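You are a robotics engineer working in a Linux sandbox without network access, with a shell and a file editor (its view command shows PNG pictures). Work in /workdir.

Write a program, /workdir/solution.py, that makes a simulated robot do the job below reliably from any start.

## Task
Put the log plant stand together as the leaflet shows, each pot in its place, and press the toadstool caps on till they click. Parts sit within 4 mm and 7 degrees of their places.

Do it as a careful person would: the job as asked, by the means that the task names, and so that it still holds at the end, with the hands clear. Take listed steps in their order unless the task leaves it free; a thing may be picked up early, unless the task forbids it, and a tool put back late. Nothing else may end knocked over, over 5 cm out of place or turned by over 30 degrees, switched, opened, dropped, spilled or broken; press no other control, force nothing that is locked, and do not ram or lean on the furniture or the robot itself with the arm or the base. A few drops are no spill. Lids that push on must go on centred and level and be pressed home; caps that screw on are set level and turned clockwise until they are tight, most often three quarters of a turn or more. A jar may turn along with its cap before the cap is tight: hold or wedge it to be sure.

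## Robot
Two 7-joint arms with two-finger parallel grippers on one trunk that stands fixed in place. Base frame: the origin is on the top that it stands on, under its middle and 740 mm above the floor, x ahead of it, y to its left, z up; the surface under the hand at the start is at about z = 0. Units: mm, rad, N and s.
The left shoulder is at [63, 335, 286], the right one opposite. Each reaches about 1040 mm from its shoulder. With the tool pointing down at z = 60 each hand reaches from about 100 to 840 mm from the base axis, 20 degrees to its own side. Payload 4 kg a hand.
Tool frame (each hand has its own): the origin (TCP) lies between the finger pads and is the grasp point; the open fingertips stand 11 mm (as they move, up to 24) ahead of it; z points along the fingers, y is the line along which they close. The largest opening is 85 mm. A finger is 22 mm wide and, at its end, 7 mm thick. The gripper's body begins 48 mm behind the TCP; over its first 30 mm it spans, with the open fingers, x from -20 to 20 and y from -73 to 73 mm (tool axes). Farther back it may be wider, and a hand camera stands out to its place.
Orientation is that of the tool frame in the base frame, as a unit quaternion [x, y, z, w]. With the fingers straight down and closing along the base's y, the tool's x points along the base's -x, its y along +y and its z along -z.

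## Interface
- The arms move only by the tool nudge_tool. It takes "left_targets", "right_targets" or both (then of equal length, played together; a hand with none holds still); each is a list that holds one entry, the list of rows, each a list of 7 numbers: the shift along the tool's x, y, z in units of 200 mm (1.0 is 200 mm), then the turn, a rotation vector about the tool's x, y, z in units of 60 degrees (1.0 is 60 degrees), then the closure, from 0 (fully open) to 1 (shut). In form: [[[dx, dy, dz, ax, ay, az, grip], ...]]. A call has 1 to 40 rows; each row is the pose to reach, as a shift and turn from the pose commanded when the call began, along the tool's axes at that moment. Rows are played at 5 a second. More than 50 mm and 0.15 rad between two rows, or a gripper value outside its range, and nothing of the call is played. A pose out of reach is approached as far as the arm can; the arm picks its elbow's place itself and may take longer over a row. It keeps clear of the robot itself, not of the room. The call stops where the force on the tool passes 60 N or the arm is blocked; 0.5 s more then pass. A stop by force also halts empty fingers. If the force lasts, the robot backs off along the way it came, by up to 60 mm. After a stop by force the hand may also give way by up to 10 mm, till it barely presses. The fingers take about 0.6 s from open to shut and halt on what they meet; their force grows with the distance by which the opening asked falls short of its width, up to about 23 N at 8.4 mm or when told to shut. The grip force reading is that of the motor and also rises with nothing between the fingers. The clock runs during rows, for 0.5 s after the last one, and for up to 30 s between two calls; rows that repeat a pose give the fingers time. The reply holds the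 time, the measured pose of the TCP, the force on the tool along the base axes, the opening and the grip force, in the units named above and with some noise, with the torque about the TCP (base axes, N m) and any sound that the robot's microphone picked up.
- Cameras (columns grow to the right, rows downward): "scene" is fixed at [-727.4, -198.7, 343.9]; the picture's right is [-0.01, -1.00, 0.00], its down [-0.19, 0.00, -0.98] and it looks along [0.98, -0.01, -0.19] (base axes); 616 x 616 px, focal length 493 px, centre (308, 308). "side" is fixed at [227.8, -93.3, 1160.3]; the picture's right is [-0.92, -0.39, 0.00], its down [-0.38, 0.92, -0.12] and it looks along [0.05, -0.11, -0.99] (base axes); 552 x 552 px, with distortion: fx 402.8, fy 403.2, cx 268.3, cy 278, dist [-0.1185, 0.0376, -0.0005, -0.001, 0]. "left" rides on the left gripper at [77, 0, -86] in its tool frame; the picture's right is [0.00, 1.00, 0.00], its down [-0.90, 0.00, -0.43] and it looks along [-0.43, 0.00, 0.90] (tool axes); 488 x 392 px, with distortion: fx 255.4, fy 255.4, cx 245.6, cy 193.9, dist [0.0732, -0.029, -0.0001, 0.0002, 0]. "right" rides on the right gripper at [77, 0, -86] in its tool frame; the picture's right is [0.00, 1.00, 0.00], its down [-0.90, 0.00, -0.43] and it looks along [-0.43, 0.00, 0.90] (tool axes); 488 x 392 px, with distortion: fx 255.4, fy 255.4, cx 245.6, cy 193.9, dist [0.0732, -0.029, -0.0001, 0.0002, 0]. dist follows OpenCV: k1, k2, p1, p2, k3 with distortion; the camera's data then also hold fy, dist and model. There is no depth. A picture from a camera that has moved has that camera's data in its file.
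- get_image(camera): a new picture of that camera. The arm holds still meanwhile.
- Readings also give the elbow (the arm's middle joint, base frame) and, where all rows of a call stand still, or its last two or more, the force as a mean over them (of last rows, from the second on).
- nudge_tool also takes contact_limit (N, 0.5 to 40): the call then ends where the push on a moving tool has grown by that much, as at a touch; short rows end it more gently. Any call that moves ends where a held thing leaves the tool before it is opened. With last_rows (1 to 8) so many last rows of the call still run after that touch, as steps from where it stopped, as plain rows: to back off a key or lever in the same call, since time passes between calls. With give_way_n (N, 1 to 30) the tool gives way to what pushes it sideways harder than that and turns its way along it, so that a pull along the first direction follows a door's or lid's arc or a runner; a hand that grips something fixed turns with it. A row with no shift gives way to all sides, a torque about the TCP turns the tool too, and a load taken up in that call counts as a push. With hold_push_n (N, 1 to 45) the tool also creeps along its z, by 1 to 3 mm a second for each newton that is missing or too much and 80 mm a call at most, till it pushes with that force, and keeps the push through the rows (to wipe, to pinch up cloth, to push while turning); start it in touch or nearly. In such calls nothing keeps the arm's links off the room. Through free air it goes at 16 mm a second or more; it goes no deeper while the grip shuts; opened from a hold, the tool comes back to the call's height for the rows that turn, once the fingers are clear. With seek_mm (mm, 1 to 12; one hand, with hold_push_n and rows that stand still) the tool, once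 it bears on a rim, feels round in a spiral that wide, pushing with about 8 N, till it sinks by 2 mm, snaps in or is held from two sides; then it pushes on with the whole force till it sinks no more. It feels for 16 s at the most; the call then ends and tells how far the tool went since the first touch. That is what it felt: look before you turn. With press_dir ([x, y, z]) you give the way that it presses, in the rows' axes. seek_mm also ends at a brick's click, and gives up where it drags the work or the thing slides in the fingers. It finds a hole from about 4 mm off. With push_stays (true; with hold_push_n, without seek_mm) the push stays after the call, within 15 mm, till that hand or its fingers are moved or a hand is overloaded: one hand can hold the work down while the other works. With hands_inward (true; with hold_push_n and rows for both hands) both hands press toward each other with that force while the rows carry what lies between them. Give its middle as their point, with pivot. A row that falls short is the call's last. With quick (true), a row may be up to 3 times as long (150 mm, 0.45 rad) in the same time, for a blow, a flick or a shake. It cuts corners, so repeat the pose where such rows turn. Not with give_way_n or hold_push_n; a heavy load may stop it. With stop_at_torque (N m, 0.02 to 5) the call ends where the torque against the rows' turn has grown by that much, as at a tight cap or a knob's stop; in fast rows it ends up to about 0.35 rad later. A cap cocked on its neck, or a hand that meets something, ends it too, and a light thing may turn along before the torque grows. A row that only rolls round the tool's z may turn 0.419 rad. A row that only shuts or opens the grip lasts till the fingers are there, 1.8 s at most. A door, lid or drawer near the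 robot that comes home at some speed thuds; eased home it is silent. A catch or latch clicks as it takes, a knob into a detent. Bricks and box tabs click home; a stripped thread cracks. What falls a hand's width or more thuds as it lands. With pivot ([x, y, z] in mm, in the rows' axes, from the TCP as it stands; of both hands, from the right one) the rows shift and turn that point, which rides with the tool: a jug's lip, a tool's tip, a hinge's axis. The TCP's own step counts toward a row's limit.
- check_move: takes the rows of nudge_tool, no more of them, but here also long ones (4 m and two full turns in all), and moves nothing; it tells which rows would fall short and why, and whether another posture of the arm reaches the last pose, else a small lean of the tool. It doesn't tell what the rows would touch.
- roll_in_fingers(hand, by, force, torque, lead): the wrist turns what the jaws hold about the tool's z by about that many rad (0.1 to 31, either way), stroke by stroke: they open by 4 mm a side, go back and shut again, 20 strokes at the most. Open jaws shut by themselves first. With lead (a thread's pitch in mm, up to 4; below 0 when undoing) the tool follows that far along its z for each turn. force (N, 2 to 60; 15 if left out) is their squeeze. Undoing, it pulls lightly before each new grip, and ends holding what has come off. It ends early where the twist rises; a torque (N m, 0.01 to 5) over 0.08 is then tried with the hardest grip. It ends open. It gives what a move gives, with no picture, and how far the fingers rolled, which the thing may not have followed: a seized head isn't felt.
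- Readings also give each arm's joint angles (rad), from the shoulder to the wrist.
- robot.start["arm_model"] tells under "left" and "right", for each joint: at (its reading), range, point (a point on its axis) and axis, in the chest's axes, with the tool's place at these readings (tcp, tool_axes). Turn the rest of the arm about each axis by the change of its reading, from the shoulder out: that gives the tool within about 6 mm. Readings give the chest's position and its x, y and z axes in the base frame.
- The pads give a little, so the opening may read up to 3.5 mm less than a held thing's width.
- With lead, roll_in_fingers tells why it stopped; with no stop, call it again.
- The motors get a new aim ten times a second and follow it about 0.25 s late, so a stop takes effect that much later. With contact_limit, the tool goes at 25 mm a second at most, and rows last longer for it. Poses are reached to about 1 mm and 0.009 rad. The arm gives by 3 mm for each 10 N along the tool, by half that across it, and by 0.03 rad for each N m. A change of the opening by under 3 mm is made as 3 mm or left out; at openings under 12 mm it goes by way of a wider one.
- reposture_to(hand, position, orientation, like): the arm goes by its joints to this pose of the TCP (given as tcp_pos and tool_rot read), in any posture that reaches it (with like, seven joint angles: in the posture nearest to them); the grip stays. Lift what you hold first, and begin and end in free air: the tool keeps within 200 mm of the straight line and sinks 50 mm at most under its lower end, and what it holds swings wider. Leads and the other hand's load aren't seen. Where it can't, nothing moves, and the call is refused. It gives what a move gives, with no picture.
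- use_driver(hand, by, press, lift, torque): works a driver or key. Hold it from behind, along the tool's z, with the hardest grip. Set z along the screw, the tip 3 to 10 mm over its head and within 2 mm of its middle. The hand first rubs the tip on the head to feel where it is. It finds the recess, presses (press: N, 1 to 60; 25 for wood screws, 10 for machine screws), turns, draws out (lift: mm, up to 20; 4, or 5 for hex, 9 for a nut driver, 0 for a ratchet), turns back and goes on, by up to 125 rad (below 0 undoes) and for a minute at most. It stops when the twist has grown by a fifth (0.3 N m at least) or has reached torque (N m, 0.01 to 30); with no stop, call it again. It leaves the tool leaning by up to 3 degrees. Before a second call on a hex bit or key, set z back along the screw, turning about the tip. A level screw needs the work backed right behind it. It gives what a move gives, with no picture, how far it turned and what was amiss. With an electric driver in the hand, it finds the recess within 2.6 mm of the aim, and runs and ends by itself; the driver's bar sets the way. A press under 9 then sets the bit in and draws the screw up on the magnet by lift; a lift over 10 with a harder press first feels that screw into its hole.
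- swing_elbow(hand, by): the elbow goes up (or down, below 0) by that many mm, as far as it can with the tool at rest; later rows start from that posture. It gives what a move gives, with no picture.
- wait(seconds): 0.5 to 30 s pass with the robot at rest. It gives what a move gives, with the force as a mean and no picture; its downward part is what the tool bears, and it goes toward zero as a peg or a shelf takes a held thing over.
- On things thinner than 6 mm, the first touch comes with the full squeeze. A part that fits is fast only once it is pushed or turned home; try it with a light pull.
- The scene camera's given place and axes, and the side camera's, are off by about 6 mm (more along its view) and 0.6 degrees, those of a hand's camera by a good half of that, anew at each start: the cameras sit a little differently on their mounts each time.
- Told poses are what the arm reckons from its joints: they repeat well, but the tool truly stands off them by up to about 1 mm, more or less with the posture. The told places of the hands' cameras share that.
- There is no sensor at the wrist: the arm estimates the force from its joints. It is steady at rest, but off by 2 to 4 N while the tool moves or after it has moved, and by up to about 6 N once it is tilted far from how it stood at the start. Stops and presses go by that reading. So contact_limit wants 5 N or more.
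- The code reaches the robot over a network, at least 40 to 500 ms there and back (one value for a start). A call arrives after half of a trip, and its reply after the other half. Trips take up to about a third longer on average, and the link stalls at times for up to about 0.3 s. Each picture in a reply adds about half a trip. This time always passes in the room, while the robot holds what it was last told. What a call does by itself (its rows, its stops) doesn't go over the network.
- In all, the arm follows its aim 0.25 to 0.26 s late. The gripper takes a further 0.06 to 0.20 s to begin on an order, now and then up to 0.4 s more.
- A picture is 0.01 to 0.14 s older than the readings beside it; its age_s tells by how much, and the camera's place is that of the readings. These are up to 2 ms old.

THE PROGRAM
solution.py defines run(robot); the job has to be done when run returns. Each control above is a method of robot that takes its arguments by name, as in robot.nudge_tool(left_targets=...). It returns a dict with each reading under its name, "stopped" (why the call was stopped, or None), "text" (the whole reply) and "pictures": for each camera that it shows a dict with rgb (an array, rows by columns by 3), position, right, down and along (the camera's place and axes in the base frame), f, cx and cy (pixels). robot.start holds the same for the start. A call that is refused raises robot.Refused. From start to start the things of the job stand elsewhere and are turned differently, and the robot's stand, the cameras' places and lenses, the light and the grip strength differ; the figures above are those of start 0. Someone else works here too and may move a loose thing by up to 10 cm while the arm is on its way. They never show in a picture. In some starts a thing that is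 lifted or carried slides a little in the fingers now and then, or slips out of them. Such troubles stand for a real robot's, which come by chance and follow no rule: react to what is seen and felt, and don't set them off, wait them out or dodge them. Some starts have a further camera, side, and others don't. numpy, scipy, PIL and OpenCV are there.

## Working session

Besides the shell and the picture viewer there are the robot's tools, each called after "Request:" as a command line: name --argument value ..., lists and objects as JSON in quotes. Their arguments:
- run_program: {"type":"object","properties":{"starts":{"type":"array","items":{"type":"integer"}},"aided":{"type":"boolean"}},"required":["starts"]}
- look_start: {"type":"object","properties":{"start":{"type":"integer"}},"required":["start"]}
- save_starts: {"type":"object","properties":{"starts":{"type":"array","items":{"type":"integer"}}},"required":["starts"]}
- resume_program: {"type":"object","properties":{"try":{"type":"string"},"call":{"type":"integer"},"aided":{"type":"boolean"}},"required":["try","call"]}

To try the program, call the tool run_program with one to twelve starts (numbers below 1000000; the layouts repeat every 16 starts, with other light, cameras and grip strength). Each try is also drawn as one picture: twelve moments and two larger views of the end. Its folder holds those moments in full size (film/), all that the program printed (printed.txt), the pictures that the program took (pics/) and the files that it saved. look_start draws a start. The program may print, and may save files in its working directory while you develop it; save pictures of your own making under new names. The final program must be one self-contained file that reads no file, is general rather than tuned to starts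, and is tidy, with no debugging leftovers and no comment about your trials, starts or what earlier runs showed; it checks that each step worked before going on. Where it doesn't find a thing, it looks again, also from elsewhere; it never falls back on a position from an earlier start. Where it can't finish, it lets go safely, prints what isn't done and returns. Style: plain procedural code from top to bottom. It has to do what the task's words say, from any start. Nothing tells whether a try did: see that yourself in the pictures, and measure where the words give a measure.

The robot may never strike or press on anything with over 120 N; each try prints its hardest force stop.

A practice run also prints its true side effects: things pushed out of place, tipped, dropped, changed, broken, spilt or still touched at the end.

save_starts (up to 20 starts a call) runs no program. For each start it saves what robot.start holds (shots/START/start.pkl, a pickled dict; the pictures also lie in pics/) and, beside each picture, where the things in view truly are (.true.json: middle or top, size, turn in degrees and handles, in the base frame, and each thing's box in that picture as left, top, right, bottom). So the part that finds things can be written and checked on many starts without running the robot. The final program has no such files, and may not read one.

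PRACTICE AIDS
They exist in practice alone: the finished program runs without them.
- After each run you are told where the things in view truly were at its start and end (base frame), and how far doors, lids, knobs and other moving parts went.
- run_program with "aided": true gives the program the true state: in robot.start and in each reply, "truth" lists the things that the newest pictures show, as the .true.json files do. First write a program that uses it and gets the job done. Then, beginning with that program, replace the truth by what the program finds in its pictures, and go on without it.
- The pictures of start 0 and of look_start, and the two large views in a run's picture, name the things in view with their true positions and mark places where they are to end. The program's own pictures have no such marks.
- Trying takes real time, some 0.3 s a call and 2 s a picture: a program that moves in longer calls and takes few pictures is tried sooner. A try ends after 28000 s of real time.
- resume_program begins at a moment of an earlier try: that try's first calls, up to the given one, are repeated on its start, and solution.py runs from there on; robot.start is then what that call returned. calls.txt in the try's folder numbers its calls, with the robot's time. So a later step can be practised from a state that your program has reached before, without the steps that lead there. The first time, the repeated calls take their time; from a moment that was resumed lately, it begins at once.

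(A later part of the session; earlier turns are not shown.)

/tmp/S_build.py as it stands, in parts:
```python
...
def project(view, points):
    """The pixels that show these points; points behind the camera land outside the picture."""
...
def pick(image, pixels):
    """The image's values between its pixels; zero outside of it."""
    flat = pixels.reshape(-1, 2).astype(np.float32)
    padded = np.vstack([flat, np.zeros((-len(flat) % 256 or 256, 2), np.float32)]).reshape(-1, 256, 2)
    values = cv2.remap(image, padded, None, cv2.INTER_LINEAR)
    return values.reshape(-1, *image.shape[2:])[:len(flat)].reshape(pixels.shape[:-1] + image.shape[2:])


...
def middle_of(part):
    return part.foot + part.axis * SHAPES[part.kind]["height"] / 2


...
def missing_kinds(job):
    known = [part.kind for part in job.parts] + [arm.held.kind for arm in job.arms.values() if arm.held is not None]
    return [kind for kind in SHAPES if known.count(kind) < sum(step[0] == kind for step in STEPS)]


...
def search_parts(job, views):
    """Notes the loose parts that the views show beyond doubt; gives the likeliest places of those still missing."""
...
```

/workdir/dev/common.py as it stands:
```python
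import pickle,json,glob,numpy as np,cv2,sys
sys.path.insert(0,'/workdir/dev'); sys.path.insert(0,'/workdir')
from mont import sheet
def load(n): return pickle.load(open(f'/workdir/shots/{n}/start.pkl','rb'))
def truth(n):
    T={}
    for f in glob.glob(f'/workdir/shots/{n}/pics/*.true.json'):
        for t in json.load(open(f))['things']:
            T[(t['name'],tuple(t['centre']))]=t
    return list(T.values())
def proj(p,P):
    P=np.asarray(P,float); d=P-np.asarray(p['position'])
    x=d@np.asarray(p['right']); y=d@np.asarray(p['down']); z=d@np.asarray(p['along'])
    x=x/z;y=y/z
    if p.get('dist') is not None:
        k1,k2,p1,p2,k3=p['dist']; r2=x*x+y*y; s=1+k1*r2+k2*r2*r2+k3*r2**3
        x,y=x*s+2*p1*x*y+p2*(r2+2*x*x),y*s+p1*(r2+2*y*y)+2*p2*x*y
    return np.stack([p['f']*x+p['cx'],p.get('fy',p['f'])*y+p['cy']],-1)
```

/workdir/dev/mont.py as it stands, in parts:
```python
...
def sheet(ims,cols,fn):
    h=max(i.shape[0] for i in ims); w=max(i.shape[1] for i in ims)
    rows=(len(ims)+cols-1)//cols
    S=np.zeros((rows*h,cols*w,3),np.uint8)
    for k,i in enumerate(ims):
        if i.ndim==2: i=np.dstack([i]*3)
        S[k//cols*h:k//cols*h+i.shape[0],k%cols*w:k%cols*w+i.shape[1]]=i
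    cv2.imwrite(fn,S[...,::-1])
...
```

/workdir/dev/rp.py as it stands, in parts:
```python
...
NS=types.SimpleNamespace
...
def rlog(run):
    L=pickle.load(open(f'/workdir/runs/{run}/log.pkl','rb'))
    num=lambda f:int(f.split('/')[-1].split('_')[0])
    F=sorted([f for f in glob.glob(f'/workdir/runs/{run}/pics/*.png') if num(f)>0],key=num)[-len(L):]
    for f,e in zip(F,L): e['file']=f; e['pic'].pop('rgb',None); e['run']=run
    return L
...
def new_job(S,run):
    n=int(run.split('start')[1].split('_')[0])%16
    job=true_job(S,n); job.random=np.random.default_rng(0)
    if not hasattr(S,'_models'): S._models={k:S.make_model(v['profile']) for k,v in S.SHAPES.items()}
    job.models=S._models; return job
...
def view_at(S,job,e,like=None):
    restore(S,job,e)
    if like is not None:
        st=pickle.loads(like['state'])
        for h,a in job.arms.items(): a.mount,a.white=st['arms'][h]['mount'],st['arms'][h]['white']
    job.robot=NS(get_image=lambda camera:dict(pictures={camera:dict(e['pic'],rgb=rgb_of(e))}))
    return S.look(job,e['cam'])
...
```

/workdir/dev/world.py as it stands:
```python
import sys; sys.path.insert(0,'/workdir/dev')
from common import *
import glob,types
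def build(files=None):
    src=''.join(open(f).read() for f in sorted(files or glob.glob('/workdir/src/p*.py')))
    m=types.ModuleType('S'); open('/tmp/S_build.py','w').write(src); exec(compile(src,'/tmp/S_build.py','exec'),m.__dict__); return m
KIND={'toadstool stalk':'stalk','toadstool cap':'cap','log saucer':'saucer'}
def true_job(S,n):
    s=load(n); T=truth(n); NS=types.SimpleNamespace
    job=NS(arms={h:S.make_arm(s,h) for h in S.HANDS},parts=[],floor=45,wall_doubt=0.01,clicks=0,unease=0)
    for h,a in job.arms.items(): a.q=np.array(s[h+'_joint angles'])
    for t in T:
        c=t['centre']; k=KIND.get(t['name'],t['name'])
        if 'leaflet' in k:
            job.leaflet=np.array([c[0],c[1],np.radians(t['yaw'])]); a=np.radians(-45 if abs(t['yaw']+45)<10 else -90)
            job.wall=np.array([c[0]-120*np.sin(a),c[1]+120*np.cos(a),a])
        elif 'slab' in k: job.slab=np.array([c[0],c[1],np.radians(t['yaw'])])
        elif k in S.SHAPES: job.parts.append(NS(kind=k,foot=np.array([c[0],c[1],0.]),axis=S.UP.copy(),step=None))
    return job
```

```bash
cd /workdir; cat src/p6_job.py; cat dev/spy.py dev/rp.py dev/e8.py
```

```text
# ---------------------------------------------------------------- handling the parts

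def go_over(job, ways, gap=None):
    """Takes an arm to the top of the best of these ways that it can get to, and gives that way; else None."""
    ways = sorted(ways, key=total_cost)
    for _ in range(5):
        if not ways:
            break
        way = ways[0]
        if gap is not None and abs(way.arm.gap - gap) > 3:
            slide(job, way.arm, closure=closure_for(gap))
        if travel(job, way.arm, way.top, [way.bottom]):
            way.arm.clear_z = way.position[2] + way.lift
            return way
        ways = [other for other in ways if other.arm is not way.arm or joint_distance(other.top, way.top) > 0.8]
    return None


def sight(job, arm, part):
    """Makes sure that a loose part near the hand is still there, and brings its pose up to date."""
    view = look(job, arm.hand)
    fit = fit_part(job, part, [view], [mask_of(job, view, part)], resting_freedom(part, 4))
    if not is_there(fit):
        raise Setback("the %s is not where it was" % part.kind)
    part.foot, part.axis = fit.foot, fit.axis


def fit_held(job, arm, view, freedom):
    return fit_part(job, held_part(arm), [view], [np.ones_like(view.free)], freedom)


def take(job, way):
    """Goes down on a part, looking at it on the way, grips it, measures it in the fingers and lifts it."""
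    arm, part = way.arm, way.part
    over_part = hull_of(part)[:, 2].max() + 36 - way.position[2]
    sight(job, arm, part)
    move(job, arm, grip_positions(part, way.tool) + min(over_part, way.lift) * UP, way.tool)
    sight(job, arm, part)
    move(job, arm, grip_positions(part, way.tool), way.tool, step=5, contact_limit=10)
    sight(job, arm, part)
    if np.linalg.norm(grip_positions(part, way.tool) - arm.aim) > 1.5:
        move(job, arm, grip_positions(part, way.tool), way.tool, step=5, contact_limit=10)
    slide(job, arm, closure=1)
    if abs(arm.gap - SHAPES[part.kind]["width"]) > 5:
        slide(job, arm, closure=closure_for(open_gap(part.kind)))
        raise Setback("the fingers missed the %s" % part.kind)
    forget(job, part)
    arm.held = in_hand(part, arm.position, arm.rot)
    arm.held.foot[1] = 0
    fit = fit_held(job, arm, look(job, arm.hand), resting_freedom(part, 2))
    if fit.edges > 0.25:
        arm.held = in_hand(fit, arm.position, arm.rot)
    rise(job, arm)


def push_clear(job, parts):
    """Pushes one of these parts, which the fingers don't get round, out into the open; tells whether it could."""
    way = go_over(job, [way for part in parts for way in ways_to_push(job, part)], 0)
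    if way is None:
        return False
    job.stale = True
    move(job, way.arm, way.position + 45 * UP, way.tool)
    move(job, way.arm, way.position, step=5, contact_limit=8)
    slide(job, way.arm, way.position + way.stroke, step=3, contact_limit=8)
    move(job, way.arm, way.position)
    rise(job, way.arm)
    return True


def fetch(job, step):
    """Takes a part for this step. First, though, what is in the way, has fallen or is badly placed is put elsewhere."""
    loose = [part for part in job.parts if part.step is None]
    strays = [part for part in loose if to_slab(job, middle_of(part) * [1, 1, 0]) < 0]
    hemmed_in = [part for part in loose if part.kind != STEPS[step][0] and gets_hemmed_in(job, part)]
    wanted = [part for part in loose if part.kind == STEPS[step][0]]
    standing = [part for part in wanted if part.axis[2] > 0.99]
    for parts, errand in ((strays, None), (hemmed_in, None), (standing, step), (wanted, None)):
        way = parts and go_over(job, plan_grips(job, parts, None if errand is None else seat_of(job, errand)),
                                max(open_gap(part.kind) for part in parts))
        if way:
            way.arm.errand = errand
            return take(job, way)
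        if errand is None and push_clear(job, parts):
            return
    raise Setback("no hand gets at the %s" % STEPS[step][0])


def check_hold(job, arm, view):
    """Measures how the held part has slid in the fingers; tells whether it is still held as it was taken."""
    if has_lost(arm):
        raise Setback("the %s left the hand" % arm.held.kind)
    slid = fit_held(job, arm, view, [[0, 0, 8, 0, 0, 0]])
    pad = np.array([[*(5 * arm.rot[:, 0]), 0, 0, 0], [*(6 * arm.rot[:, 2]), 0, 0, 0], [0, 0, 0, *(0.15 * arm.rot[:, 1])]])
    turned = fit_held(job, arm, view, pad)
    best = turned if turned.merit > slid.merit + 0.3 else slid
    if best.edges > 0.25:
        arm.held = in_hand(best, arm.position, arm.rot)
    return best is slid


def release(job, arm):
    slide(job, arm, closure=closure_for(open_gap(arm.held.kind)))
    if arm.gap < SHAPES[arm.held.kind]["width"] + 8:
        take_readings(job, job.robot.wait(seconds=1))
    arm.held = None
    rise(job, arm)


def stands_off(job, arm, step):
    """How far the held part is above its seat."""
    check_hold(job, arm, look(job, arm.hand))
    return held_part(arm).foot[2] - seat_of(job, step)[2]


def seat(job, arm):
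    """Carries the held part over its seat, feels it down onto it, lets go and sees that it sits."""
    step, kind = arm.errand, arm.held.kind
    way = None
    if step in open_steps(job) and abs(arm.gap - SHAPES[kind]["width"]) < 5:
        way = go_over(job, ways_to_set(job, arm, arm.held, seat_of(job, step)[None]))
    if way is None:
        arm.errand = None
        return
    for height, doubt in ((SHAPES[kind]["socket"] + 14, 2), (None, 1)):
        view = look(job, arm.hand)
        if not check_hold(job, arm, view) or track_slab(job, [view], doubt) > 8:
            return rise(job, arm)
        target = set_positions(arm.held, seat_of(job, step), way.tool)
        move(job, arm, np.append(target[:2], arm.aim[2]) if height is None else target + height * UP, way.tool)
    clicks = job.clicks
    slide(job, arm, target - 5 * UP, step=4, contact_limit=6)
    slide(job, arm, np.append(arm.aim[:2], target[2] - 5), step=2, contact_limit=10 if kind == "cap" else 14)
    if stands_off(job, arm, step) > 3.5:
        slide(job, arm, dwell=10, hold_push_n=10, seek_mm=4, press_dir=(-UP @ arm.aim_rot).tolist())
        if stands_off(job, arm, step) > 3.5:
            arm.errand = None
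            raise Setback("the %s did not go onto its seat" % kind)
    part = make_part(kind, seat_of(job, step), UP, step)
    job.parts.append(part)
    release(job, arm)
    part.clicked = job.clicks > clicks
    view = look(job, arm.hand)
    track_slab(job, [view], 2)
    if not is_seated(job, part, [view]):
        raise Setback("the %s doesn't seem to sit on its seat" % kind)
    job.unease = 0


def set_down(job, arm):
    """Stands the held part on a free place of the table; if it can't be turned far enough, it topples upright."""
    check_hold(job, arm, look(job, arm.hand))
    for righted in (1, 1, 0.9, 0.75, 0.4, 0):
        way = go_over(job, ways_to_set(job, arm, arm.held, free_places(job), righted=righted))
        if way is not None:
            break
    else:
        raise Setback("there is no place to set the %s down" % arm.held.kind)
    move(job, arm, way.position + 25 * UP, way.tool)
    slide(job, arm, way.position - 3 * UP, step=3, contact_limit=7)
    if has_lost(arm):
        raise Setback("the %s left the hand" % arm.held.kind)
    part = make_part(arm.held.kind, middle_of(held_part(arm)) * [1, 1, 0])
    job.parts.append(part)
    release(job, arm)
    sight(job, arm, part)


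def press(job, cap):
    """Presses a cap with shut fingertips, a little harder each time, till it clicks."""
    way = go_over(job, ways_to_press(job, cap), 0)
    if way is None:
        raise Setback("no hand gets at the cap")
    arm, offset = way.arm, way.position - cap.foot
    move(job, arm, way.position + 25 * UP, way.tool)
    view = look(job, arm.hand)
    if track_slab(job, [view], 1) > 8:
        return rise(job, arm)
    if not is_seated(job, cap, [view]):
        raise Setback("the cap is not on its stalk")
    move(job, arm, cap.foot + offset + 8 * UP, way.tool)
    clicks, at_rest = job.clicks, arm.force[2]
    slide(job, arm, cap.foot + offset - 3 * UP, step=2, contact_limit=10)
    for _ in range(7):
        if job.clicks > clicks or arm.force[2] - at_rest > 36 or arm.position[2] < (cap.foot + offset)[2] - 7:
            break
        slide(job, arm, arm.aim - 2.5 * UP)
    rise(job, arm)
    cap.clicked = job.clicks > clicks
    if not cap.clicked:
        raise Setback("the cap did not click")


# ---------------------------------------------------------------- the job

def next_step(job):
    """The first of the leaflet's steps that is left and can be done, or None."""
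    loose = [part.kind for part in job.parts if part.step is None]
    steps = [step for step in open_steps(job) if STEPS[step][0] in loose]
    steps += [part.step for part in job.parts if part.kind == "cap" and part.step is not None and not part.clicked]
    return min((step for step in steps if job.tries[step] < MOST_TRIES), default=None)


def advance(job):
    """Does the next thing that is to be done; False when nothing is left."""
    holder = next((arm for arm in job.arms.values() if arm.held is not None), None)
    step = next_step(job)
    if not job.ready:
        get_bearings(job)
        job.ready, job.stale, job.unease = True, False, 0
    elif job.stale or (holder is None and step is None and not job.checked):
        take_stock(job)
        job.stale, job.checked = False, holder is None
    elif holder is not None and holder.errand is None:
        set_down(job, holder)
    elif holder is not None:
        job.tries[holder.errand] += 1
        seat(job, holder)
    elif step is not None:
        job.tries[step] += 1
        job.checked = False
        cap = next((part for part in job.parts if part.step == step), None)
        fetch(job, step) if cap is None else press(job, cap)
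    else:
        return False
    return True


def recover(job):
    """After a setback: lets things come to rest and takes the hands up and clear."""
    job.stale, job.unease = True, job.unease + 1
    take_readings(job, job.robot.wait(seconds=2))
    for arm in job.arms.values():
        if has_lost(arm):
            arm.held = None
        if arm.clear_z > arm.position[2] + 4:
            slide(job, arm, np.append(arm.aim[:2], arm.clear_z))


def let_go(job, arm):
    """Lowers what a hand still holds till it rests, opens, and goes back up."""
    arm.clear_z = arm.aim[2]
    for _ in range(3):
        if slide(job, arm, np.append(arm.aim[:2], max(arm.aim[2] - 190, 10)), step=5, contact_limit=7)["stopped"]:
            break
    slide(job, arm, closure=closure_for(open_gap(arm.held.kind)))
    slide(job, arm, np.append(arm.aim[:2], arm.clear_z))


def run(robot):
    job = SimpleNamespace(
        robot=robot, arms={hand: make_arm(robot.start, hand) for hand in HANDS}, random=np.random.default_rng(0),
        models={kind: make_model(shape["profile"]) for kind, shape in SHAPES.items()},
        leaflet=None, wall=None, wall_doubt=0.07, floor=130, slab=None, parts=[],
        ready=False, stale=False, checked=False, unease=0, clicks=0, tries=[0] * len(STEPS))
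    take_readings(job, robot.start)
    for arm in job.arms.values():
        arm.aim, arm.aim_rot = arm.position, arm.rot
    for _ in range(150):
        try:
            if job.unease > 15 or not advance(job):
                break
        except Setback as setback:
            print("Setback:", setback)
            recover(job)
    for arm in job.arms.values():
        if arm.held is not None:
            let_go(job, arm)
    done = [part.step for part in job.parts if part.kind != "cap" or part.clicked]
    undone = ["%s (%s peg)" % STEPS[step][:2] for step in range(len(STEPS)) if step not in done]
    print("Not done: " + ", ".join(undone) if undone else "The plant stand is put together.")


# ================================================================ development wrapper
import pickle,time,traceback,sys
KIND={'toadstool stalk':'stalk','toadstool cap':'cap','log saucer':'saucer'}
LOG=[]; G=SimpleNamespace(job=None,stage='',keep=False)
np.set_printoptions(linewidth=220,suppress=True,precision=2)
class Spy:
    def __init__(s,robot): s.r=robot; s.start=robot.start; s.Refused=robot.Refused; s.last=robot.start; s.truth=robot.start.get('truth'); s.n=0
    def __getattr__(s,name):
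        f=getattr(s.r,name)
        def call(**kw):
            s.n+=1
            try: r=f(**kw)
            except s.Refused as e:
                print('REFUSED',s.n,name,e); raise
            if 'truth' in r: s.truth=r['truth']
            if 'time_s' in r:
                s.last=r
                h=kw.get('hand') or ('left' if 'left_targets' in kw else 'right')
                extra=[l for l in r['text'].split('\n') if not l.startswith(('stopped','time_s','left_','right_','chest','left joints','right joints'))]
                opt={k:v for k,v in kw.items() if k not in('left_targets','right_targets','hand','position','orientation','like','press_dir')}
                dq=np.abs(np.array(kw['like'])-r[h+'_joint angles']).max().round(2) if 'like' in kw else ''
                print('   ',s.n,name[:5],h[0],r['time_s'],r[h+'_tcp_pos'],'F',r[h+'_ft_force'],'gap',r[h+'_finger_gap'],r[h+'_finger_force'],dq,opt or '',extra or '','STOP '+r['stopped'].replace('the force on the tool changed by as much as was asked','contact')[:90].split('; the commanded')[0] if r['stopped'] else '')
            elif name=='get_image':
                j=G.job; cam=kw['camera']
                state=None if j is None else pickle.dumps(dict(parts=j.parts,slab=j.slab,leaflet=j.leaflet,wall=j.wall,arms={h:dict(mount=a.mount,white=a.white,held=a.held) for h,a in j.arms.items()}))
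                p=dict(r['pictures'][cam]); p.pop('rgb') if not G.keep else None
                LOG.append(dict(n=s.n,sum=int(r['pictures'][cam]['rgb'].sum()),pic=p,cam=cam,tag=G.stage,state=state,read={k:v for k,v in s.last.items() if k not in('pictures','truth','arm_model')},truth=r.get('truth')))
            return r
        return call
def true_of(kind,middle):
    T=[t for t in G.job.robot.truth or [] if KIND.get(t['name'],t['name'])==kind]
    if not T: return ''
    t=min(T,key=lambda t:np.linalg.norm(np.array(t['centre'])-middle))
    return 'err %s tilt %s'%((middle-t['centre']).round(1),t['tilt'])
def say_part(p):
    s='%s mid %s tilt %.0f'%(p.kind,middle_of(p).round(0),np.degrees(np.arccos(np.clip(p.axis[2],-1,1))))
    if hasattr(p,'merit'): s+=' e%.2f c%.2f s%.1f'%(p.edges,p.colours,p.seen)
    return s+' '+true_of(p.kind,middle_of(p))
def hook(name,before=None,after=None,stage=False):
    f=globals()[name]
    def g(*a,**k):
        old=G.stage
        if stage: G.stage=name
        if before: before(*a,**k)
        t=time.process_time()
        try: r=f(*a,**k)
        finally: G.stage=old
        if after: after(r,time.process_time()-t,*a,**k)
        return r
    globals()[name]=g
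def slab_err(pose):
    for t in G.job.robot.truth or []:
        if 'slab' in t['name']:
            d=(pose-[*t['centre'][:2],np.radians(t['yaw'])])*[1,1,57.3]; d[2]=(d[2]+180)%360-180; return d.round(1)
def set_job(job): G.job=job
hook('advance',before=set_job)
for nm in ('get_bearings','take_stock','set_down','press','survey','look_round','find_leaflet','recover'): hook(nm,before=lambda *a,nm=nm,**k:print('>>',nm,'pic',len(LOG)),stage=True)
hook('fetch',before=lambda job,step:print('>> fetch',step,STEPS[step],'pic',len(LOG)),stage=True)
hook('seat',before=lambda job,arm:print('>> seat',arm.errand,arm.hand,'pic',len(LOG)),stage=True)
hook('go_over',after=lambda w,t,job,ways,*a:print('  way',len(ways),None if w is None else (w.arm.hand,'tilt',round(float(np.degrees(righting_tilt(UP@w.tool)[0]))),'cost',round(float(w.cost),1),'lift',int(w.lift)),'cpu %.1f'%t))
hook('plan_grips',after=lambda r,t,*a:print('  plan_grips',len(r),'cpu %.1f'%t))
hook('fit_slab',after=lambda f,t,*a,**k:print('  slab',f.pose.round(2),'err',slab_err(f.pose),'n',f.counts.astype(int),'sh',f.shares,'cpu %.1f'%t,*(['\n    strains',f.strains.round(1),'mounts',(f.mounts/[1,1,1,.003,.003,.003]).round(1).tolist()] if k.get('calibrate') else [])))
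hook('search_flat',after=lambda r,t,*a:print('  search_flat',r[0].round(2),round(float(r[1]),2),'cpu %.1f'%t))
hook('candidates',after=lambda r,t,job,views,fallen:print('  candidates fallen' if fallen else '  candidates',len(views),'cpu %.1f'%t,*['\n      '+say_part(p) for p in r[:(8 if fallen else 17)]]))
hook('search_parts',after=lambda r,t,job,views:print('  FOUND missing',missing_kinds(job),'hunches',r,*['\n      '+say_part(p) for p in job.parts if p.step is None and p.axis[2]<0.99]))
hook('is_seated',after=lambda r,t,job,part,views:print('  is_seated',r,say_part(part)))
_fit=fit_part
def fit_part(job,part,views,masks,freedom,*a):
    r=_fit(job,part,views,masks,freedom,*a)
    if sys._getframe(1).f_code.co_name in('sight','fit_held') or sys._getframe(2).f_code.co_name=='is_seated': print('    fit',len(freedom),'moved',(middle_of(r)-middle_of(part)).round(1),say_part(r))
    return r
_run=run
def run(robot):
    t=time.time(); c=time.process_time()
    try: _run(Spy(robot))
    except Exception: print('CRASH',traceback.format_exc())
    import resource; print('REAL %.0f CPU %.0f pics %d MB %d'%(time.time()-t,time.process_time()-c,len(LOG),resource.getrusage(0).ru_maxrss/1024))
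    pickle.dump(LOG,open('log.pkl','wb')); print('\n'*3000)
"""replay of logs written by dev/spy.py"""
import sys; sys.path.insert(0,'/workdir/dev')
from world import *
import time
NS=types.SimpleNamespace
np.set_printoptions(linewidth=220,suppress=True,precision=2)
def rlog(run):
    L=pickle.load(open(f'/workdir/runs/{run}/log.pkl','rb'))
    num=lambda f:int(f.split('/')[-1].split('_')[0])
    F=sorted([f for f in glob.glob(f'/workdir/runs/{run}/pics/*.png') if num(f)>0],key=num)[-len(L):]
    for f,e in zip(F,L): e['file']=f; e['pic'].pop('rgb',None); e['run']=run
    return L
def rgb_of(e): return np.ascontiguousarray(cv2.imread(e['file'])[...,::-1])
def new_job(S,run):
    n=int(run.split('start')[1].split('_')[0])%16
    job=true_job(S,n); job.random=np.random.default_rng(0)
    if not hasattr(S,'_models'): S._models={k:S.make_model(v['profile']) for k,v in S.SHAPES.items()}
    job.models=S._models; return job
def restore(S,job,e):
    st=pickle.loads(e['state']); job.parts,job.slab,job.leaflet,job.wall=st['parts'],st['slab'],st['leaflet'],st['wall']
    for h,a in job.arms.items(): a.__dict__.update(st['arms'][h])
    S.take_readings(job,e['read'])
def view_at(S,job,e,like=None):
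    restore(S,job,e)
    if like is not None:
        st=pickle.loads(like['state'])
        for h,a in job.arms.items(): a.mount,a.white=st['arms'][h]['mount'],st['arms'][h]['white']
    job.robot=NS(get_image=lambda camera:dict(pictures={camera:dict(e['pic'],rgb=rgb_of(e))}))
    return S.look(job,e['cam'])
def draw(S,job,im,v,p,col=(0,255,255),Z=1):
    fr=S.frames_of(p.axis); pts,_=S.outlines(job.models[p.kind],(v.eye-p.foot)@fr)
    for q in (S.project(v,pts@fr.T+p.foot)+0.5)*Z-0.5:
        if np.abs(q).max()<3000: cv2.circle(im,tuple(np.int32(q*16)),8*Z,col,-1,cv2.LINE_AA,4)


def run(robot):
    t=time.time(); robot=Spy(robot)
    job = SimpleNamespace(
        robot=robot, arms={hand: make_arm(robot.start, hand) for hand in HANDS}, random=np.random.default_rng(int(abs(robot.start['left_joint angles'][0]*1e3)+robot.start['pictures']['left']['rgb'].sum())),
        models={kind: make_model(shape["profile"]) for kind, shape in SHAPES.items()},
        leaflet=None, wall=None, wall_doubt=0.07, floor=130, slab=None, parts=[],
        ready=False, stale=False, checked=False, unease=0, clicks=0, tries=[0] * len(STEPS))
    G.job=job; take_readings(job, robot.start); R=job.random
    for arm in job.arms.values(): arm.aim, arm.aim_rot = arm.position, arm.rot
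    try:
        for k in range(3):
            try: get_bearings(job); break
            except Setback as e: print('Setback',e); recover(job)
        spots=[]; job.unease=0
        kinds=['stalk','cap','saucer','saucer',R.choice(['short log','medium log','tall log']),R.choice(['blue pot','white pot','orange pot']),R.choice(['white pot','stalk','cap','short log','tall log'])]
        used=[]
        for kind in kinds:
            parts=[p for p in job.parts if p.kind==kind and not any(p is u for u in used)]
            if not parts: continue
            part=parts[R.integers(len(parts))]; used.append(part)
            try:
                way=go_over(job,plan_grips(job,[part]),open_gap(kind))
                if way is None: continue
                take(job,way); arm=way.arm
                for k in range(12):
                    lean=R.uniform(0.6,1.2) if kind in('cap','saucer') else R.uniform(0.3,0.7)
                    tool=arm.aim_rot@Rotation.from_rotvec([0,lean*R.choice([-1,1,1]),0]).as_matrix(); pos=arm.aim+[0,0,R.uniform(0,40)]
                    q=arm.q; good=True
                    for s in np.linspace(0,1,7)[1:]:
                        q,ok=follow(arm,q,arm.aim+s*(pos-arm.aim),arm.aim_rot@Rotation.from_rotvec(s*Rotation.from_matrix(arm.aim_rot.T@tool).as_rotvec()).as_matrix())
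                        good&=bool(ok[0] and joint_room(arm,q)[0]>0.1 and clearance(job,arm,q,hand_balls(85,arm.held))[0]>10)
                    if good: slide(job,arm,pos,tool); break
                print('DROPPING',kind,middle_of(held_part(arm)).round(),'lean',np.degrees(np.arccos(held_part(arm).axis[2])).round())
                slide(job,arm,closure=0); arm.held=None; take_readings(job,robot.wait(seconds=2))
            except Setback as e: print('Setback',e); recover(job)
            if not any(part is p for p in job.parts): job.parts.append(part)
            spots.append(middle_of(part))
        job.floor=100; G.stage='data'
        survey(job,0); T={}
        survey(job,90)
        for e in LOG[-16:]:
            for x in e['truth'] or []:
                if KIND.get(x['name'],x['name']) in SHAPES and x['tilt']>10: T[(x['name'],round(x['centre'][0]/8),round(x['centre'][1]/8))]=x
        for x in T.values():
            print('FALLEN',x); look_round(job,job.arms.values(),np.array(x['centre']),250+x['centre'][2])
    except Exception: print('CRASH',traceback.format_exc())
    print('REAL %.0f'%(time.time()-t)); pickle.dump(LOG,open('log.pkl','wb')); print('\n'*3000)
```

```bash
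cd /workdir; cat src/p*.py > solution.py; for k in 12 13 14 15 16 17 18 19 20 21; do echo "== $k"; grep -E "DROPPING|FALLEN|Setback|CRASH|REAL" runs/012_start$k/printed.txt | cut -c1-200; done; cat dev/world.py | head -60; cat dev/v2.py
```

```text
== 12
DROPPING stalk [ 408. -189.  128.] lean 33.0
DROPPING cap [114. -13. 141.] lean 37.0
DROPPING saucer [ 644. -313.  137.] lean 50.0
DROPPING saucer [ 319. -362.  101.] lean 0.0
DROPPING tall log [  86. -196.  159.] lean 24.0
DROPPING orange pot [ 544. -273.  137.] lean 36.0
DROPPING short log [194.  54. 117.] lean 24.0
FALLEN {'name': 'tall log', 'centre': [49.0, -122.0, 17.0], 'size': [37.0, 35.0, 119.0], 'yaw': 14.0, 'tilt': 90, 'foot_top_z': [-1.0, 35.0]}
FALLEN {'name': 'log saucer', 'centre': [722.0, -405.0, 11.0], 'size': [58.0, 58.0, 22.0], 'yaw': -55.0, 'tilt': 180, 'foot_top_z': [0.0, 22.0]}
FALLEN {'name': 'short log', 'centre': [189.0, 47.0, 17.0], 'size': [37.0, 35.0, 49.0], 'yaw': -81.0, 'tilt': 92, 'foot_top_z': [-1.0, 36.0]}
FALLEN {'name': 'toadstool stalk', 'centre': [487.0, -251.0, 10.0], 'size': [22.0, 21.0, 44.0], 'yaw': 60.0, 'tilt': 96, 'foot_top_z': [-8.0, 27.0]}
FALLEN {'name': 'toadstool cap', 'centre': [51.0, -35.0, 12.0], 'size': [39.0, 37.0, 20.0], 'yaw': 62.0, 'tilt': 148, 'foot_top_z': [-10.0, 34.0]}
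REAL 454
== 13
DROPPING stalk [ 129. -228.  113.] lean 18.0
DROPPING cap [331.  23. 142.] lean 35.0
DROPPING saucer [ 655. -261.  141.] lean 38.0
DROPPING saucer [ 218. -368.  118.] lean 36.0
DROPPING tall log [ 34. 221. 161.] lean 20.0
Setback the blue pot is not where it was
FALLEN {'name': 'tall log', 'centre': [63.0, 126.0, 17.0], 'size': [37.0, 35.0, 119.0], 'yaw': 28.0, 'tilt': 91, 'foot_top_z': [-8.0, 43.0]}
FALLEN {'name': 'log saucer', 'centre': [218.0, -404.0, 28.0], 'size': [58.0, 58.0, 22.0], 'yaw': -35.0, 'tilt': 90, 'foot_top_z': [-6.0, 63.0]}
FALLEN {'name': 'log saucer', 'centre': [782.0, -245.0, 11.0], 'size': [58.0, 58.0, 22.0], 'yaw': 93.0, 'tilt': 180, 'foot_top_z': [0.0, 22.0]}
FALLEN {'name': 'toadstool stalk', 'centre': [125.0, -286.0, 10.0], 'size': [22.0, 21.0, 44.0], 'yaw': -173.0, 'tilt': 96, 'foot_top_z': [-6.0, 26.0]}
FALLEN {'name': 'toadstool cap', 'centre': [96.0, 183.0, 10.0], 'size': [39.0, 37.0, 20.0], 'yaw': -179.0, 'tilt': 180, 'foot_top_z': [0.0, 20.0]}
REAL 417
== 14
DROPPING stalk [423. -70. 151.] lean 25.0
DROPPING cap [356.  35. 144.] lean 53.0
DROPPING saucer [ 626. -170.  124.] lean 41.0
Setback stopped in row 3 (right hand): the held thing left the tool; the commanded pose is now the measured one
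DROPPING tall log [ 163. -273.  178.] lean 26.0
DROPPING blue pot [ 280. -300.  149.] lean 26.0
DROPPING cap [  27. -178.  148.] lean 57.0
FALLEN {'name': 'toadstool stalk', 'centre': [397.0, -72.0, 10.0], 'size': [22.0, 21.0, 44.0], 'yaw': 121.0, 'tilt': 96, 'foot_top_z': [-8.0, 27.0]}
FALLEN {'name': 'toadstool cap', 'centre': [329.0, 8.0, 10.0], 'size': [39.0, 37.0, 20.0], 'yaw': -115.0, 'tilt': 180, 'foot_top_z': [0.0, 20.0]}
FALLEN {'name': 'toadstool cap', 'centre': [72.0, -215.0, 10.0], 'size': [39.0, 37.0, 20.0], 'yaw': -94.0, 'tilt': 180, 'foot_top_z': [0.0, 20.0]}
REAL 486
== 15
Setback the left arm can't go there: it found no way there; nothing moved
DROPPING stalk [ -23. -144.  121.] lean 26.0
DROPPING cap [303. -64. 137.] lean 35.0
  print('DROPPING',kind,middle_of(held_part(arm)).round(),'lean',np.degrees(np.arccos(held_part(arm).axis[2])).round())
DROPPING saucer [ 513. -416.  102.] lean nan
DROPPING saucer [ 249. -473.  138.] lean 51.0
DROPPING tall log [188. -12. 194.] lean 32.0
DROPPING white pot [ 147. -402.  114.] lean 0.0
DROPPING stalk [124.  43. 136.] lean 27.0
FALLEN {'name': 'tall log', 'centre': [256.0, -31.0, 17.0], 'size': [37.0, 35.0, 119.0], 'yaw': -96.0, 'tilt': 91, 'foot_top_z': [-8.0, 43.0]}
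FALLEN {'name': 'white pot', 'centre': [161.0, -446.0, 21.0], 'size': [44.0, 44.0, 50.0], 'yaw': 144.0, 'tilt': 78, 'foot_top_z': [-9.0, 52.0]}
FALLEN {'name': 'toadstool stalk', 'centre': [-9.0, -139.0, 10.0], 'size': [22.0, 21.0, 44.0], 'yaw': -88.0, 'tilt': 96, 'foot_top_z': [-8.0, 27.0]}
FALLEN {'name': 'toadstool cap', 'centre': [249.0, -109.0, 10.0], 'size': [39.0, 37.0, 20.0], 'yaw': 176.0, 'tilt': 180, 'foot_top_z': [0.0, 20.0]}
FALLEN {'name': 'toadstool stalk', 'centre': [82.0, 68.0, 10.0], 'size': [22.0, 21.0, 44.0], 'yaw': -117.0, 'tilt': 96, 'foot_top_z': [-8.0, 27.0]}
REAL 541
== 16
DROPPING stalk [458. -55. 131.] lean 31.0
DROPPING cap [202.   8. 133.] lean 41.0
DROPPING saucer [ 344. -469.  110.] lean 58.0
DROPPING saucer [ 298. -338.  136.] lean 57.0
DROPPING short log [115. 180. 137.] lean 22.0
DROPPING white pot [ 460. -547.  149.] lean 31.0
DROPPING tall log [350.   7. 181.] lean 28.0
FALLEN {'name': 'log saucer', 'centre': [305.0, -483.0, 23.0], 'size': [58.0, 58.0, 22.0], 'yaw': 124.0, 'tilt': 152, 'foot_top_z': [-1.0, 48.0]}
FALLEN {'name': 'short log', 'centre': [63.0, 194.0, 17.0], 'size': [37.0, 35.0, 49.0], 'yaw': -28.0, 'tilt': 92, 'foot_top_z': [-9.0, 43.0]}
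FALLEN {'name': 'toadstool stalk', 'centre': [420.0, -84.0, 10.0], 'size': [22.0, 21.0, 44.0], 'yaw': 147.0, 'tilt': 96, 'foot_top_z': [-6.0, 26.0]}
FALLEN {'name': 'toadstool cap', 'centre': [181.0, 169.0, 10.0], 'size': [39.0, 37.0, 20.0], 'yaw': -50.0, 'tilt': 180, 'foot_top_z': [0.0, 20.0]}
FALLEN {'name': 'tall log', 'centre': [436.0, -57.0, 17.0], 'size': [37.0, 35.0, 119.0], 'yaw': 14.0, 'tilt': 90, 'foot_top_z': [-6.0, 41.0]}
FALLEN {'name': 'toadstool stalk', 'centre': [508.0, -68.0, 10.0], 'size': [22.0, 21.0, 44.0], 'yaw': 71.0, 'tilt': 96, 'foot_top_z': [-8.0, 27.0]}
REAL 512
== 17
DROPPING stalk [ 170. -159.  133.] lean 20.0
DROPPING cap [278. 206. 105.] lean 44.0
DROPPING saucer [  85. -520.  101.] lean 0.0
DROPPING saucer [ 174. -323.  101.] lean 0.0
DROPPING tall log [164. -90. 192.] lean 32.0
DROPPING white pot [ 169. -429.  150.] lean 25.0
FALLEN {'name': 'tall log', 'centre': [115.0, -71.0, 17.0], 'size': [37.0, 35.0, 119.0], 'yaw': -103.0, 'tilt': 90, 'foot_top_z': [-6.0, 41.0]}
FALLEN {'name': 'white pot', 'centre': [143.0, -409.0, 21.0], 'size': [44.0, 44.0, 50.0], 'yaw': -176.0, 'tilt': 78, 'foot_top_z': [-12.0, 54.0]}
FALLEN {'name': 'toadstool stalk', 'centre': [243.0, -96.0, 10.0], 'size': [22.0, 21.0, 44.0], 'yaw': -154.0, 'tilt': 96, 'foot_top_z': [-6.0, 26.0]}
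FALLEN {'name': 'toadstool cap', 'centre': [132.0, 62.0, 10.0], 'size': [39.0, 37.0, 20.0], 'yaw': 159.0, 'tilt': 180, 'foot_top_z': [0.0, 20.0]}
REAL 384
== 18
DROPPING stalk [182.  42. 150.] lean 31.0
DROPPING cap [ 221. -316.  100.] lean 0.0
DROPPING saucer [ 454. -388.  132.] lean 36.0
DROPPING saucer [ 288. -402.  113.] lean 46.0
DROPPING tall log [155. 164. 187.] lean 37.0
DROPPING blue pot [ 613. -380.  127.] lean 32.0
DROPPING cap [ 105. -193.  136.] lean 46.0
FALLEN {'name': 'tall log', 'centre': [219.0, 215.0, 17.0], 'size': [37.0, 35.0, 119.0], 'yaw': 131.0, 'tilt': 90, 'foot_top_z': [-1.0, 35.0]}
FALLEN {'name': 'log saucer', 'centre': [573.0, -749.0, -729.0], 'size': [58.0, 58.0, 22.0], 'yaw': 27.0, 'tilt': 180, 'foot_top_z': [-740.0, -718.0]}
FALLEN {'name': 'log saucer', 'centre': [367.0, -401.0, 29.0], 'size': [58.0, 58.0, 22.0], 'yaw': 153.0, 'tilt': 85, 'foot_top_z': [-13.0, 70.0]}
FALLEN {'name': 'toadstool stalk', 'centre': [173.0, -87.0, 10.0], 'size': [22.0, 21.0, 44.0], 'yaw': -20.0, 'tilt': 96, 'foot_top_z': [-6.0, 26.0]}
FALLEN {'name': 'toadstool cap', 'centre': [80.0, -261.0, 10.0], 'size': [39.0, 37.0, 20.0], 'yaw': -160.0, 'tilt': 180, 'foot_top_z': [0.0, 20.0]}
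REAL 463
== 19
DROPPING stalk [ 518. -227.  120.] lean 28.0
DROPPING cap [ 67. -89. 101.] lean 0.0
DROPPING saucer [ 390. -234.  130.] lean 38.0
DROPPING saucer [ 611. -389.  136.] lean 40.0
DROPPING medium log [-49. 190. 164.] lean 22.0
DROPPING orange pot [381.   2. 149.] lean 23.0
DROPPING white pot [ 506. -165.  145.] lean 26.0
FALLEN {'name': 'medium log', 'centre': [-118.0, 114.0, 17.0], 'size': [37.0, 35.0, 84.0], 'yaw': -173.0, 'tilt': 91, 'foot_top_z': [-8.0, 43.0]}
FALLEN {'name': 'toadstool stalk', 'centre': [513.0, -267.0, 10.0], 'size': [22.0, 21.0, 44.0], 'yaw': -35.0, 'tilt': 96, 'foot_top_z': [-3.0, 22.0]}
FALLEN {'name': 'toadstool cap', 'centre': [38.0, -53.0, 10.0], 'size': [39.0, 37.0, 20.0], 'yaw': 39.0, 'tilt': 180, 'foot_top_z': [0.0, 20.0]}
REAL 398
== 20
DROPPING stalk [313.  43. 121.] lean 27.0
DROPPING cap [109.  22. 111.] lean 39.0
DROPPING saucer [ 514. -193.  128.] lean 39.0
DROPPING saucer [ 551. -419.  127.] lean 42.0
DROPPING tall log [ 137. -221.  185.] lean 18.0
DROPPING orange pot [ 223. -263.  132.] lean 33.0
FALLEN {'name': 'tall log', 'centre': [131.0, -118.0, 17.0], 'size': [37.0, 35.0, 119.0], 'yaw': -30.0, 'tilt': 90, 'foot_top_z': [-1.0, 35.0]}
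FALLEN {'name': 'log saucer', 'centre': [577.0, -267.0, 29.0], 'size': [58.0, 58.0, 22.0], 'yaw': -121.0, 'tilt': 85, 'foot_top_z': [-13.0, 70.0]}
FALLEN {'name': 'log saucer', 'centre': [560.0, -153.0, 28.0], 'size': [58.0, 58.0, 22.0], 'yaw': 157.0, 'tilt': 90, 'foot_top_z': [-6.0, 63.0]}
FALLEN {'name': 'toadstool stalk', 'centre': [294.0, 33.0, 10.0], 'size': [22.0, 21.0, 44.0], 'yaw': 99.0, 'tilt': 96, 'foot_top_z': [-6.0, 26.0]}
FALLEN {'name': 'toadstool cap', 'centre': [47.0, 89.0, 20.0], 'size': [39.0, 37.0, 20.0], 'yaw': 135.0, 'tilt': 84, 'foot_top_z': [0.0, 39.0]}
REAL 445
== 21
Setback the views of the slab disagree
DROPPING stalk [ 172. -347.  129.] lean 28.0
DROPPING cap [120. 194. 100.] lean 0.0
DROPPING saucer [ 350. -348.  137.] lean 40.0
DROPPING saucer [ 261. -401.  136.] lean 52.0
DROPPING medium log [  61. -236.  132.] lean 0.0
DROPPING white pot [ 639. -295.  144.] lean 29.0
Setback stopped in row 4 (left hand): the held thing left the tool; the commanded pose is now the measured one
FALLEN {'name': 'log saucer', 'centre': [190.0, -329.0, 11.0], 'size': [58.0, 58.0, 22.0], 'yaw': -127.0, 'tilt': 180, 'foot_top_z': [0.0, 22.0]}
FALLEN {'name': 'log saucer', 'centre': [296.0, -481.0, 29.0], 'size': [58.0, 58.0, 22.0], 'yaw': 39.0, 'tilt': 85, 'foot_top_z': [-13.0, 70.0]}
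FALLEN {'name': 'toadstool stalk', 'centre': [131.0, -326.0, 9.0], 'size': [22.0, 21.0, 44.0], 'yaw': -120.0, 'tilt': 97, 'foot_top_z': [-7.0, 26.0]}
FALLEN {'name': 'tall log', 'centre': [114.0, 28.0, 17.0], 'size': [37.0, 35.0, 119.0], 'yaw': 172.0, 'tilt': 90, 'foot_top_z': [-6.0, 41.0]}
REAL 667
import sys; sys.path.insert(0,'/workdir/dev')
from common import *
import glob,types
def build(files=None):
    src=''.join(open(f).read() for f in sorted(files or glob.glob('/workdir/src/p*.py')))
    m=types.ModuleType('S'); open('/tmp/S_build.py','w').write(src); exec(compile(src,'/tmp/S_build.py','exec'),m.__dict__); return m
KIND={'toadstool stalk':'stalk','toadstool cap':'cap','log saucer':'saucer'}
def true_job(S,n):
    s=load(n); T=truth(n); NS=types.SimpleNamespace
    job=NS(arms={h:S.make_arm(s,h) for h in S.HANDS},parts=[],floor=45,wall_doubt=0.01,clicks=0,unease=0)
    for h,a in job.arms.items(): a.q=np.array(s[h+'_joint angles'])
    for t in T:
        c=t['centre']; k=KIND.get(t['name'],t['name'])
        if 'leaflet' in k:
            job.leaflet=np.array([c[0],c[1],np.radians(t['yaw'])]); a=np.radians(-45 if abs(t['yaw']+45)<10 else -90)
            job.wall=np.array([c[0]-120*np.sin(a),c[1]+120*np.cos(a),a])
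        elif 'slab' in k: job.slab=np.array([c[0],c[1],np.radians(t['yaw'])])
        elif k in S.SHAPES: job.parts.append(NS(kind=k,foot=np.array([c[0],c[1],0.]),axis=S.UP.copy(),step=None))
    return job
from rp import *
L=rlog(sys.argv[1]); ims=[]
for i in eval(sys.argv[2]):
    im=rgb_of(L[i]); cv2.putText(im,f"{i} {L[i]['cam']} {L[i]['tag']}",(5,18),0,0.6,(255,255,0),2); ims.append(im)
sheet(ims,int(sys.argv[3]) if len(sys.argv)>3 else 3,'/workdir/view/v.png')
```

```bash
cd /workdir/dev; cat > g1.py <<'EOF'
from rp import *
S=build()
def data(run):
    L=rlog(run); job=new_job(S,run)
    k=max(i for i,e in enumerate(L) if e['tag'] not in('survey','look_round'))+1
    E=L[k:]
    sv=[view_at(S,job,e) for e in E if e['tag']=='survey']; lr=[view_at(S,job,e) for e in E if e['tag']=='look_round']
    T=[]
    for e in E:
        for x in e['truth'] or []:
            kd=KIND.get(x['name'],x['name'])
            if kd in S.SHAPES and not any(t.kind==kd and np.linalg.norm(t.mid-x['centre'])<8 for t in T): T.append(NS(kind=kd,mid=np.array(x['centre']),tilt=x['tilt']))
    job.parts=[]
    return job,sv,lr,T
def judge(p,T):
    m=S.middle_of(p); tilt=np.degrees(np.arccos(np.clip(p.axis[2],-1,1)))
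    t=min(T,key=lambda t:np.linalg.norm(t.mid-m)); d=np.linalg.norm(t.mid-m)
    ok=t.kind==p.kind and d<6 and abs(t.tilt-tilt)<15
    return ok,'%s %-10s mid %s tilt %3.0f e%.2f c%.2f m%.2f s%.1f | %s d%.0f tilt %s'%('OK ' if ok else 'BAD',p.kind,m.round(),tilt,p.edges,p.colours,p.merit,p.seen,t.kind,d,t.tilt)
if __name__=='__main__':
  for n in eval(sys.argv[1]):
    run='012_start%d'%n; job,sv,lr,T=data(run); print('=====',run,len(sv),len(lr),len(T))
    t=time.time(); h=S.search_parts(job,sv[:8]); print('cpu %.1f'%(time.time()-t),'missing',S.missing_kinds(job))
    for p in job.parts:
        ok,s=judge(p,T)
        if not ok or p.axis[2]<0.99: print('  ',s)
    for t in T:
        if not any(p.kind==t.kind and np.linalg.norm(S.middle_of(p)-t.mid)<6 for p in job.parts): print('   MISSED',t.kind,t.mid,t.tilt)
EOF
(python g1.py "range(12,17)" > /tmp/a.txt &  python g1.py "range(17,22)" > /tmp/b.txt; wait); cat /tmp/a.txt /tmp/b.txt
```

```text
===== 012_start12 16 15 13
cpu 10.1 missing ['stalk', 'cap']
   BAD saucer     mid [ 723. -405.   11.] tilt   0 e0.82 c0.82 m1.64 s1.8 | saucer d1 tilt 180
   OK  tall log   mid [  51. -123.   17.] tilt  91 e1.11 c0.33 m1.44 s2.4 | tall log d2 tilt 90
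   OK  short log  mid [190.  47.  17.] tilt  89 e0.97 c0.44 m1.41 s2.7 | short log d1 tilt 92
   MISSED stalk [ 487. -251.   10.] 96
   MISSED cap [ 51. -35.  12.] 148
===== 012_start13 15 9 13
cpu 8.0 missing ['cap']
   BAD saucer     mid [ 782. -244.   11.] tilt   0 e0.93 c0.84 m1.78 s1.0 | saucer d1 tilt 180
   OK  saucer     mid [ 219. -404.   28.] tilt  91 e0.98 c0.63 m1.61 s3.0 | saucer d1 tilt 90
   OK  tall log   mid [ 64. 127.  17.] tilt  91 e1.12 c0.34 m1.47 s3.0 | tall log d2 tilt 91
   OK  stalk      mid [ 125. -285.    8.] tilt  96 e0.45 c0.38 m0.83 s3.0 | stalk d2 tilt 96
   MISSED cap [ 96. 183.  10.] 180
===== 012_start14 14 8 13
cpu 4.1 missing ['stalk', 'cap']
   MISSED stalk [397. -72.  10.] 96
   MISSED cap [329.   8.  10.] 180
   MISSED cap [  72. -215.   10.] 180
===== 012_start15 15 15 13
cpu 7.9 missing ['stalk', 'cap', 'tall log', 'white pot']
   OK  stalk      mid [83. 69.  9.] tilt  97 e0.53 c0.43 m0.95 s3.0 | stalk d2 tilt 96
   MISSED tall log [256. -31.  17.] 91
   MISSED white pot [ 161. -446.   21.] 78
   MISSED stalk [  -9. -139.   10.] 96
   MISSED cap [ 249. -109.   10.] 180
===== 012_start16 14 18 13
cpu 10.3 missing ['stalk', 'cap', 'saucer']
   OK  short log  mid [ 63. 194.  19.] tilt  93 e1.10 c0.60 m1.70 s3.0 | short log d2 tilt 92
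   BAD tall log   mid [432. -48.  18.] tilt  88 e0.94 c0.56 m1.50 s2.9 | tall log d10 tilt 90
   MISSED tall log [436. -57.  17.] 90
   MISSED saucer [ 305. -483.   23.] 152
   MISSED stalk [508. -68.  10.] 96
   MISSED cap [181. 169.  10.] 180
===== 012_start17 16 10 13
cpu 9.1 missing ['cap']
   OK  tall log   mid [115. -72.  17.] tilt  91 e1.31 c0.67 m1.98 s3.0 | tall log d1 tilt 90
   OK  stalk      mid [244. -96.   9.] tilt  95 e0.49 c0.32 m0.81 s3.0 | stalk d1 tilt 96
   OK  white pot  mid [ 144. -409.   22.] tilt  78 e0.59 c0.16 m0.75 s3.0 | white pot d2 tilt 78
   MISSED cap [132.  62.  10.] 180
===== 012_start18 16 9 13
cpu 8.6 missing ['stalk', 'cap', 'saucer']
   OK  tall log   mid [218. 215.  19.] tilt  91 e1.53 c0.68 m2.22 s2.0 | tall log d2 tilt 90
   OK  saucer     mid [ 367. -401.   28.] tilt  87 e0.97 c0.71 m1.68 s2.8 | saucer d1 tilt 85
   MISSED saucer [ 573. -749. -729.] 180
   MISSED stalk [173. -87.  10.] 96
   MISSED cap [  80. -261.   10.] 180
===== 012_start19 16 9 13
cpu 7.2 missing ['cap', 'saucer']
   BAD medium log mid [-473.   94.   17.] tilt  89 e0.88 c0.84 m1.72 s0.6 | medium log d356 tilt 91
   BAD stalk      mid [ 634. -635.    9.] tilt  97 e0.48 c0.28 m0.75 s1.0 | blue pot d356 tilt 0
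   MISSED medium log [-118.  114.   17.] 91
   MISSED saucer [ 612. -401. -729.] 0
   MISSED stalk [ 513. -267.   10.] 96
   MISSED cap [ 38. -53.  10.] 180
===== 012_start20 16 15 13
cpu 6.4 missing ['cap', 'saucer']
   BAD tall log   mid [-450.   72.   18.] tilt  99 e0.96 c0.72 m1.68 s0.9 | cap d497 tilt 84
   OK  stalk      mid [295.  33.   9.] tilt  97 e0.59 c0.13 m0.72 s2.0 | stalk d2 tilt 96
   MISSED tall log [ 131. -118.   17.] 90
   MISSED saucer [ 577. -267.   29.] 85
   MISSED saucer [ 560. -153.   28.] 90
   MISSED cap [47. 89. 20.] 84
===== 012_start21 14 9 13
cpu 8.5 missing ['saucer']
   BAD saucer     mid [ 190. -329.   11.] tilt   0 e0.84 c0.73 m1.57 s3.0 | saucer d0 tilt 180
   OK  tall log   mid [114.  28.  17.] tilt  89 e1.20 c0.53 m1.73 s2.7 | tall log d1 tilt 90
   OK  stalk      mid [ 131. -326.    9.] tilt  98 e0.40 c0.50 m0.90 s2.7 | stalk d0 tilt 97
   MISSED saucer [ 296. -481.   29.] 85
```

```bash
cd /workdir/dev; cat > g2.py <<'EOF'
from g1 import *
ims=[]
kinds=sys.argv[2].split(',')
for n in eval(sys.argv[1]):
    run='012_start%d'%n; job,sv,lr,T=data(run)
    for t in T:
        if t.tilt>10 and t.kind in kinds and t.mid[2]>0:
            V=[v for v in lr+sv if S.pick(v.free,S.project(v,t.mid[None]))[0]>0.9]
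            V=sorted(V,key=lambda v:np.linalg.norm(v.eye-t.mid))
            for v in V[:2]+V[3:4]:
                px=S.project(v,t.mid[None])[0]
                im=cv2.resize(cv2.getRectSubPix(v.rgb,(80,80),tuple(map(float,px))),(200,200),interpolation=cv2.INTER_CUBIC)
                cv2.putText(im,'%d %s %d d%d'%(n,t.kind,t.tilt,np.linalg.norm(v.eye-t.mid)),(2,12),0,0.45,(255,0,0),1); ims.append(im)
sheet(ims,9,'/workdir/view/v.png')
EOF
python g2.py "range(12,22)" cap,saucer
```

```text
(no output)
```

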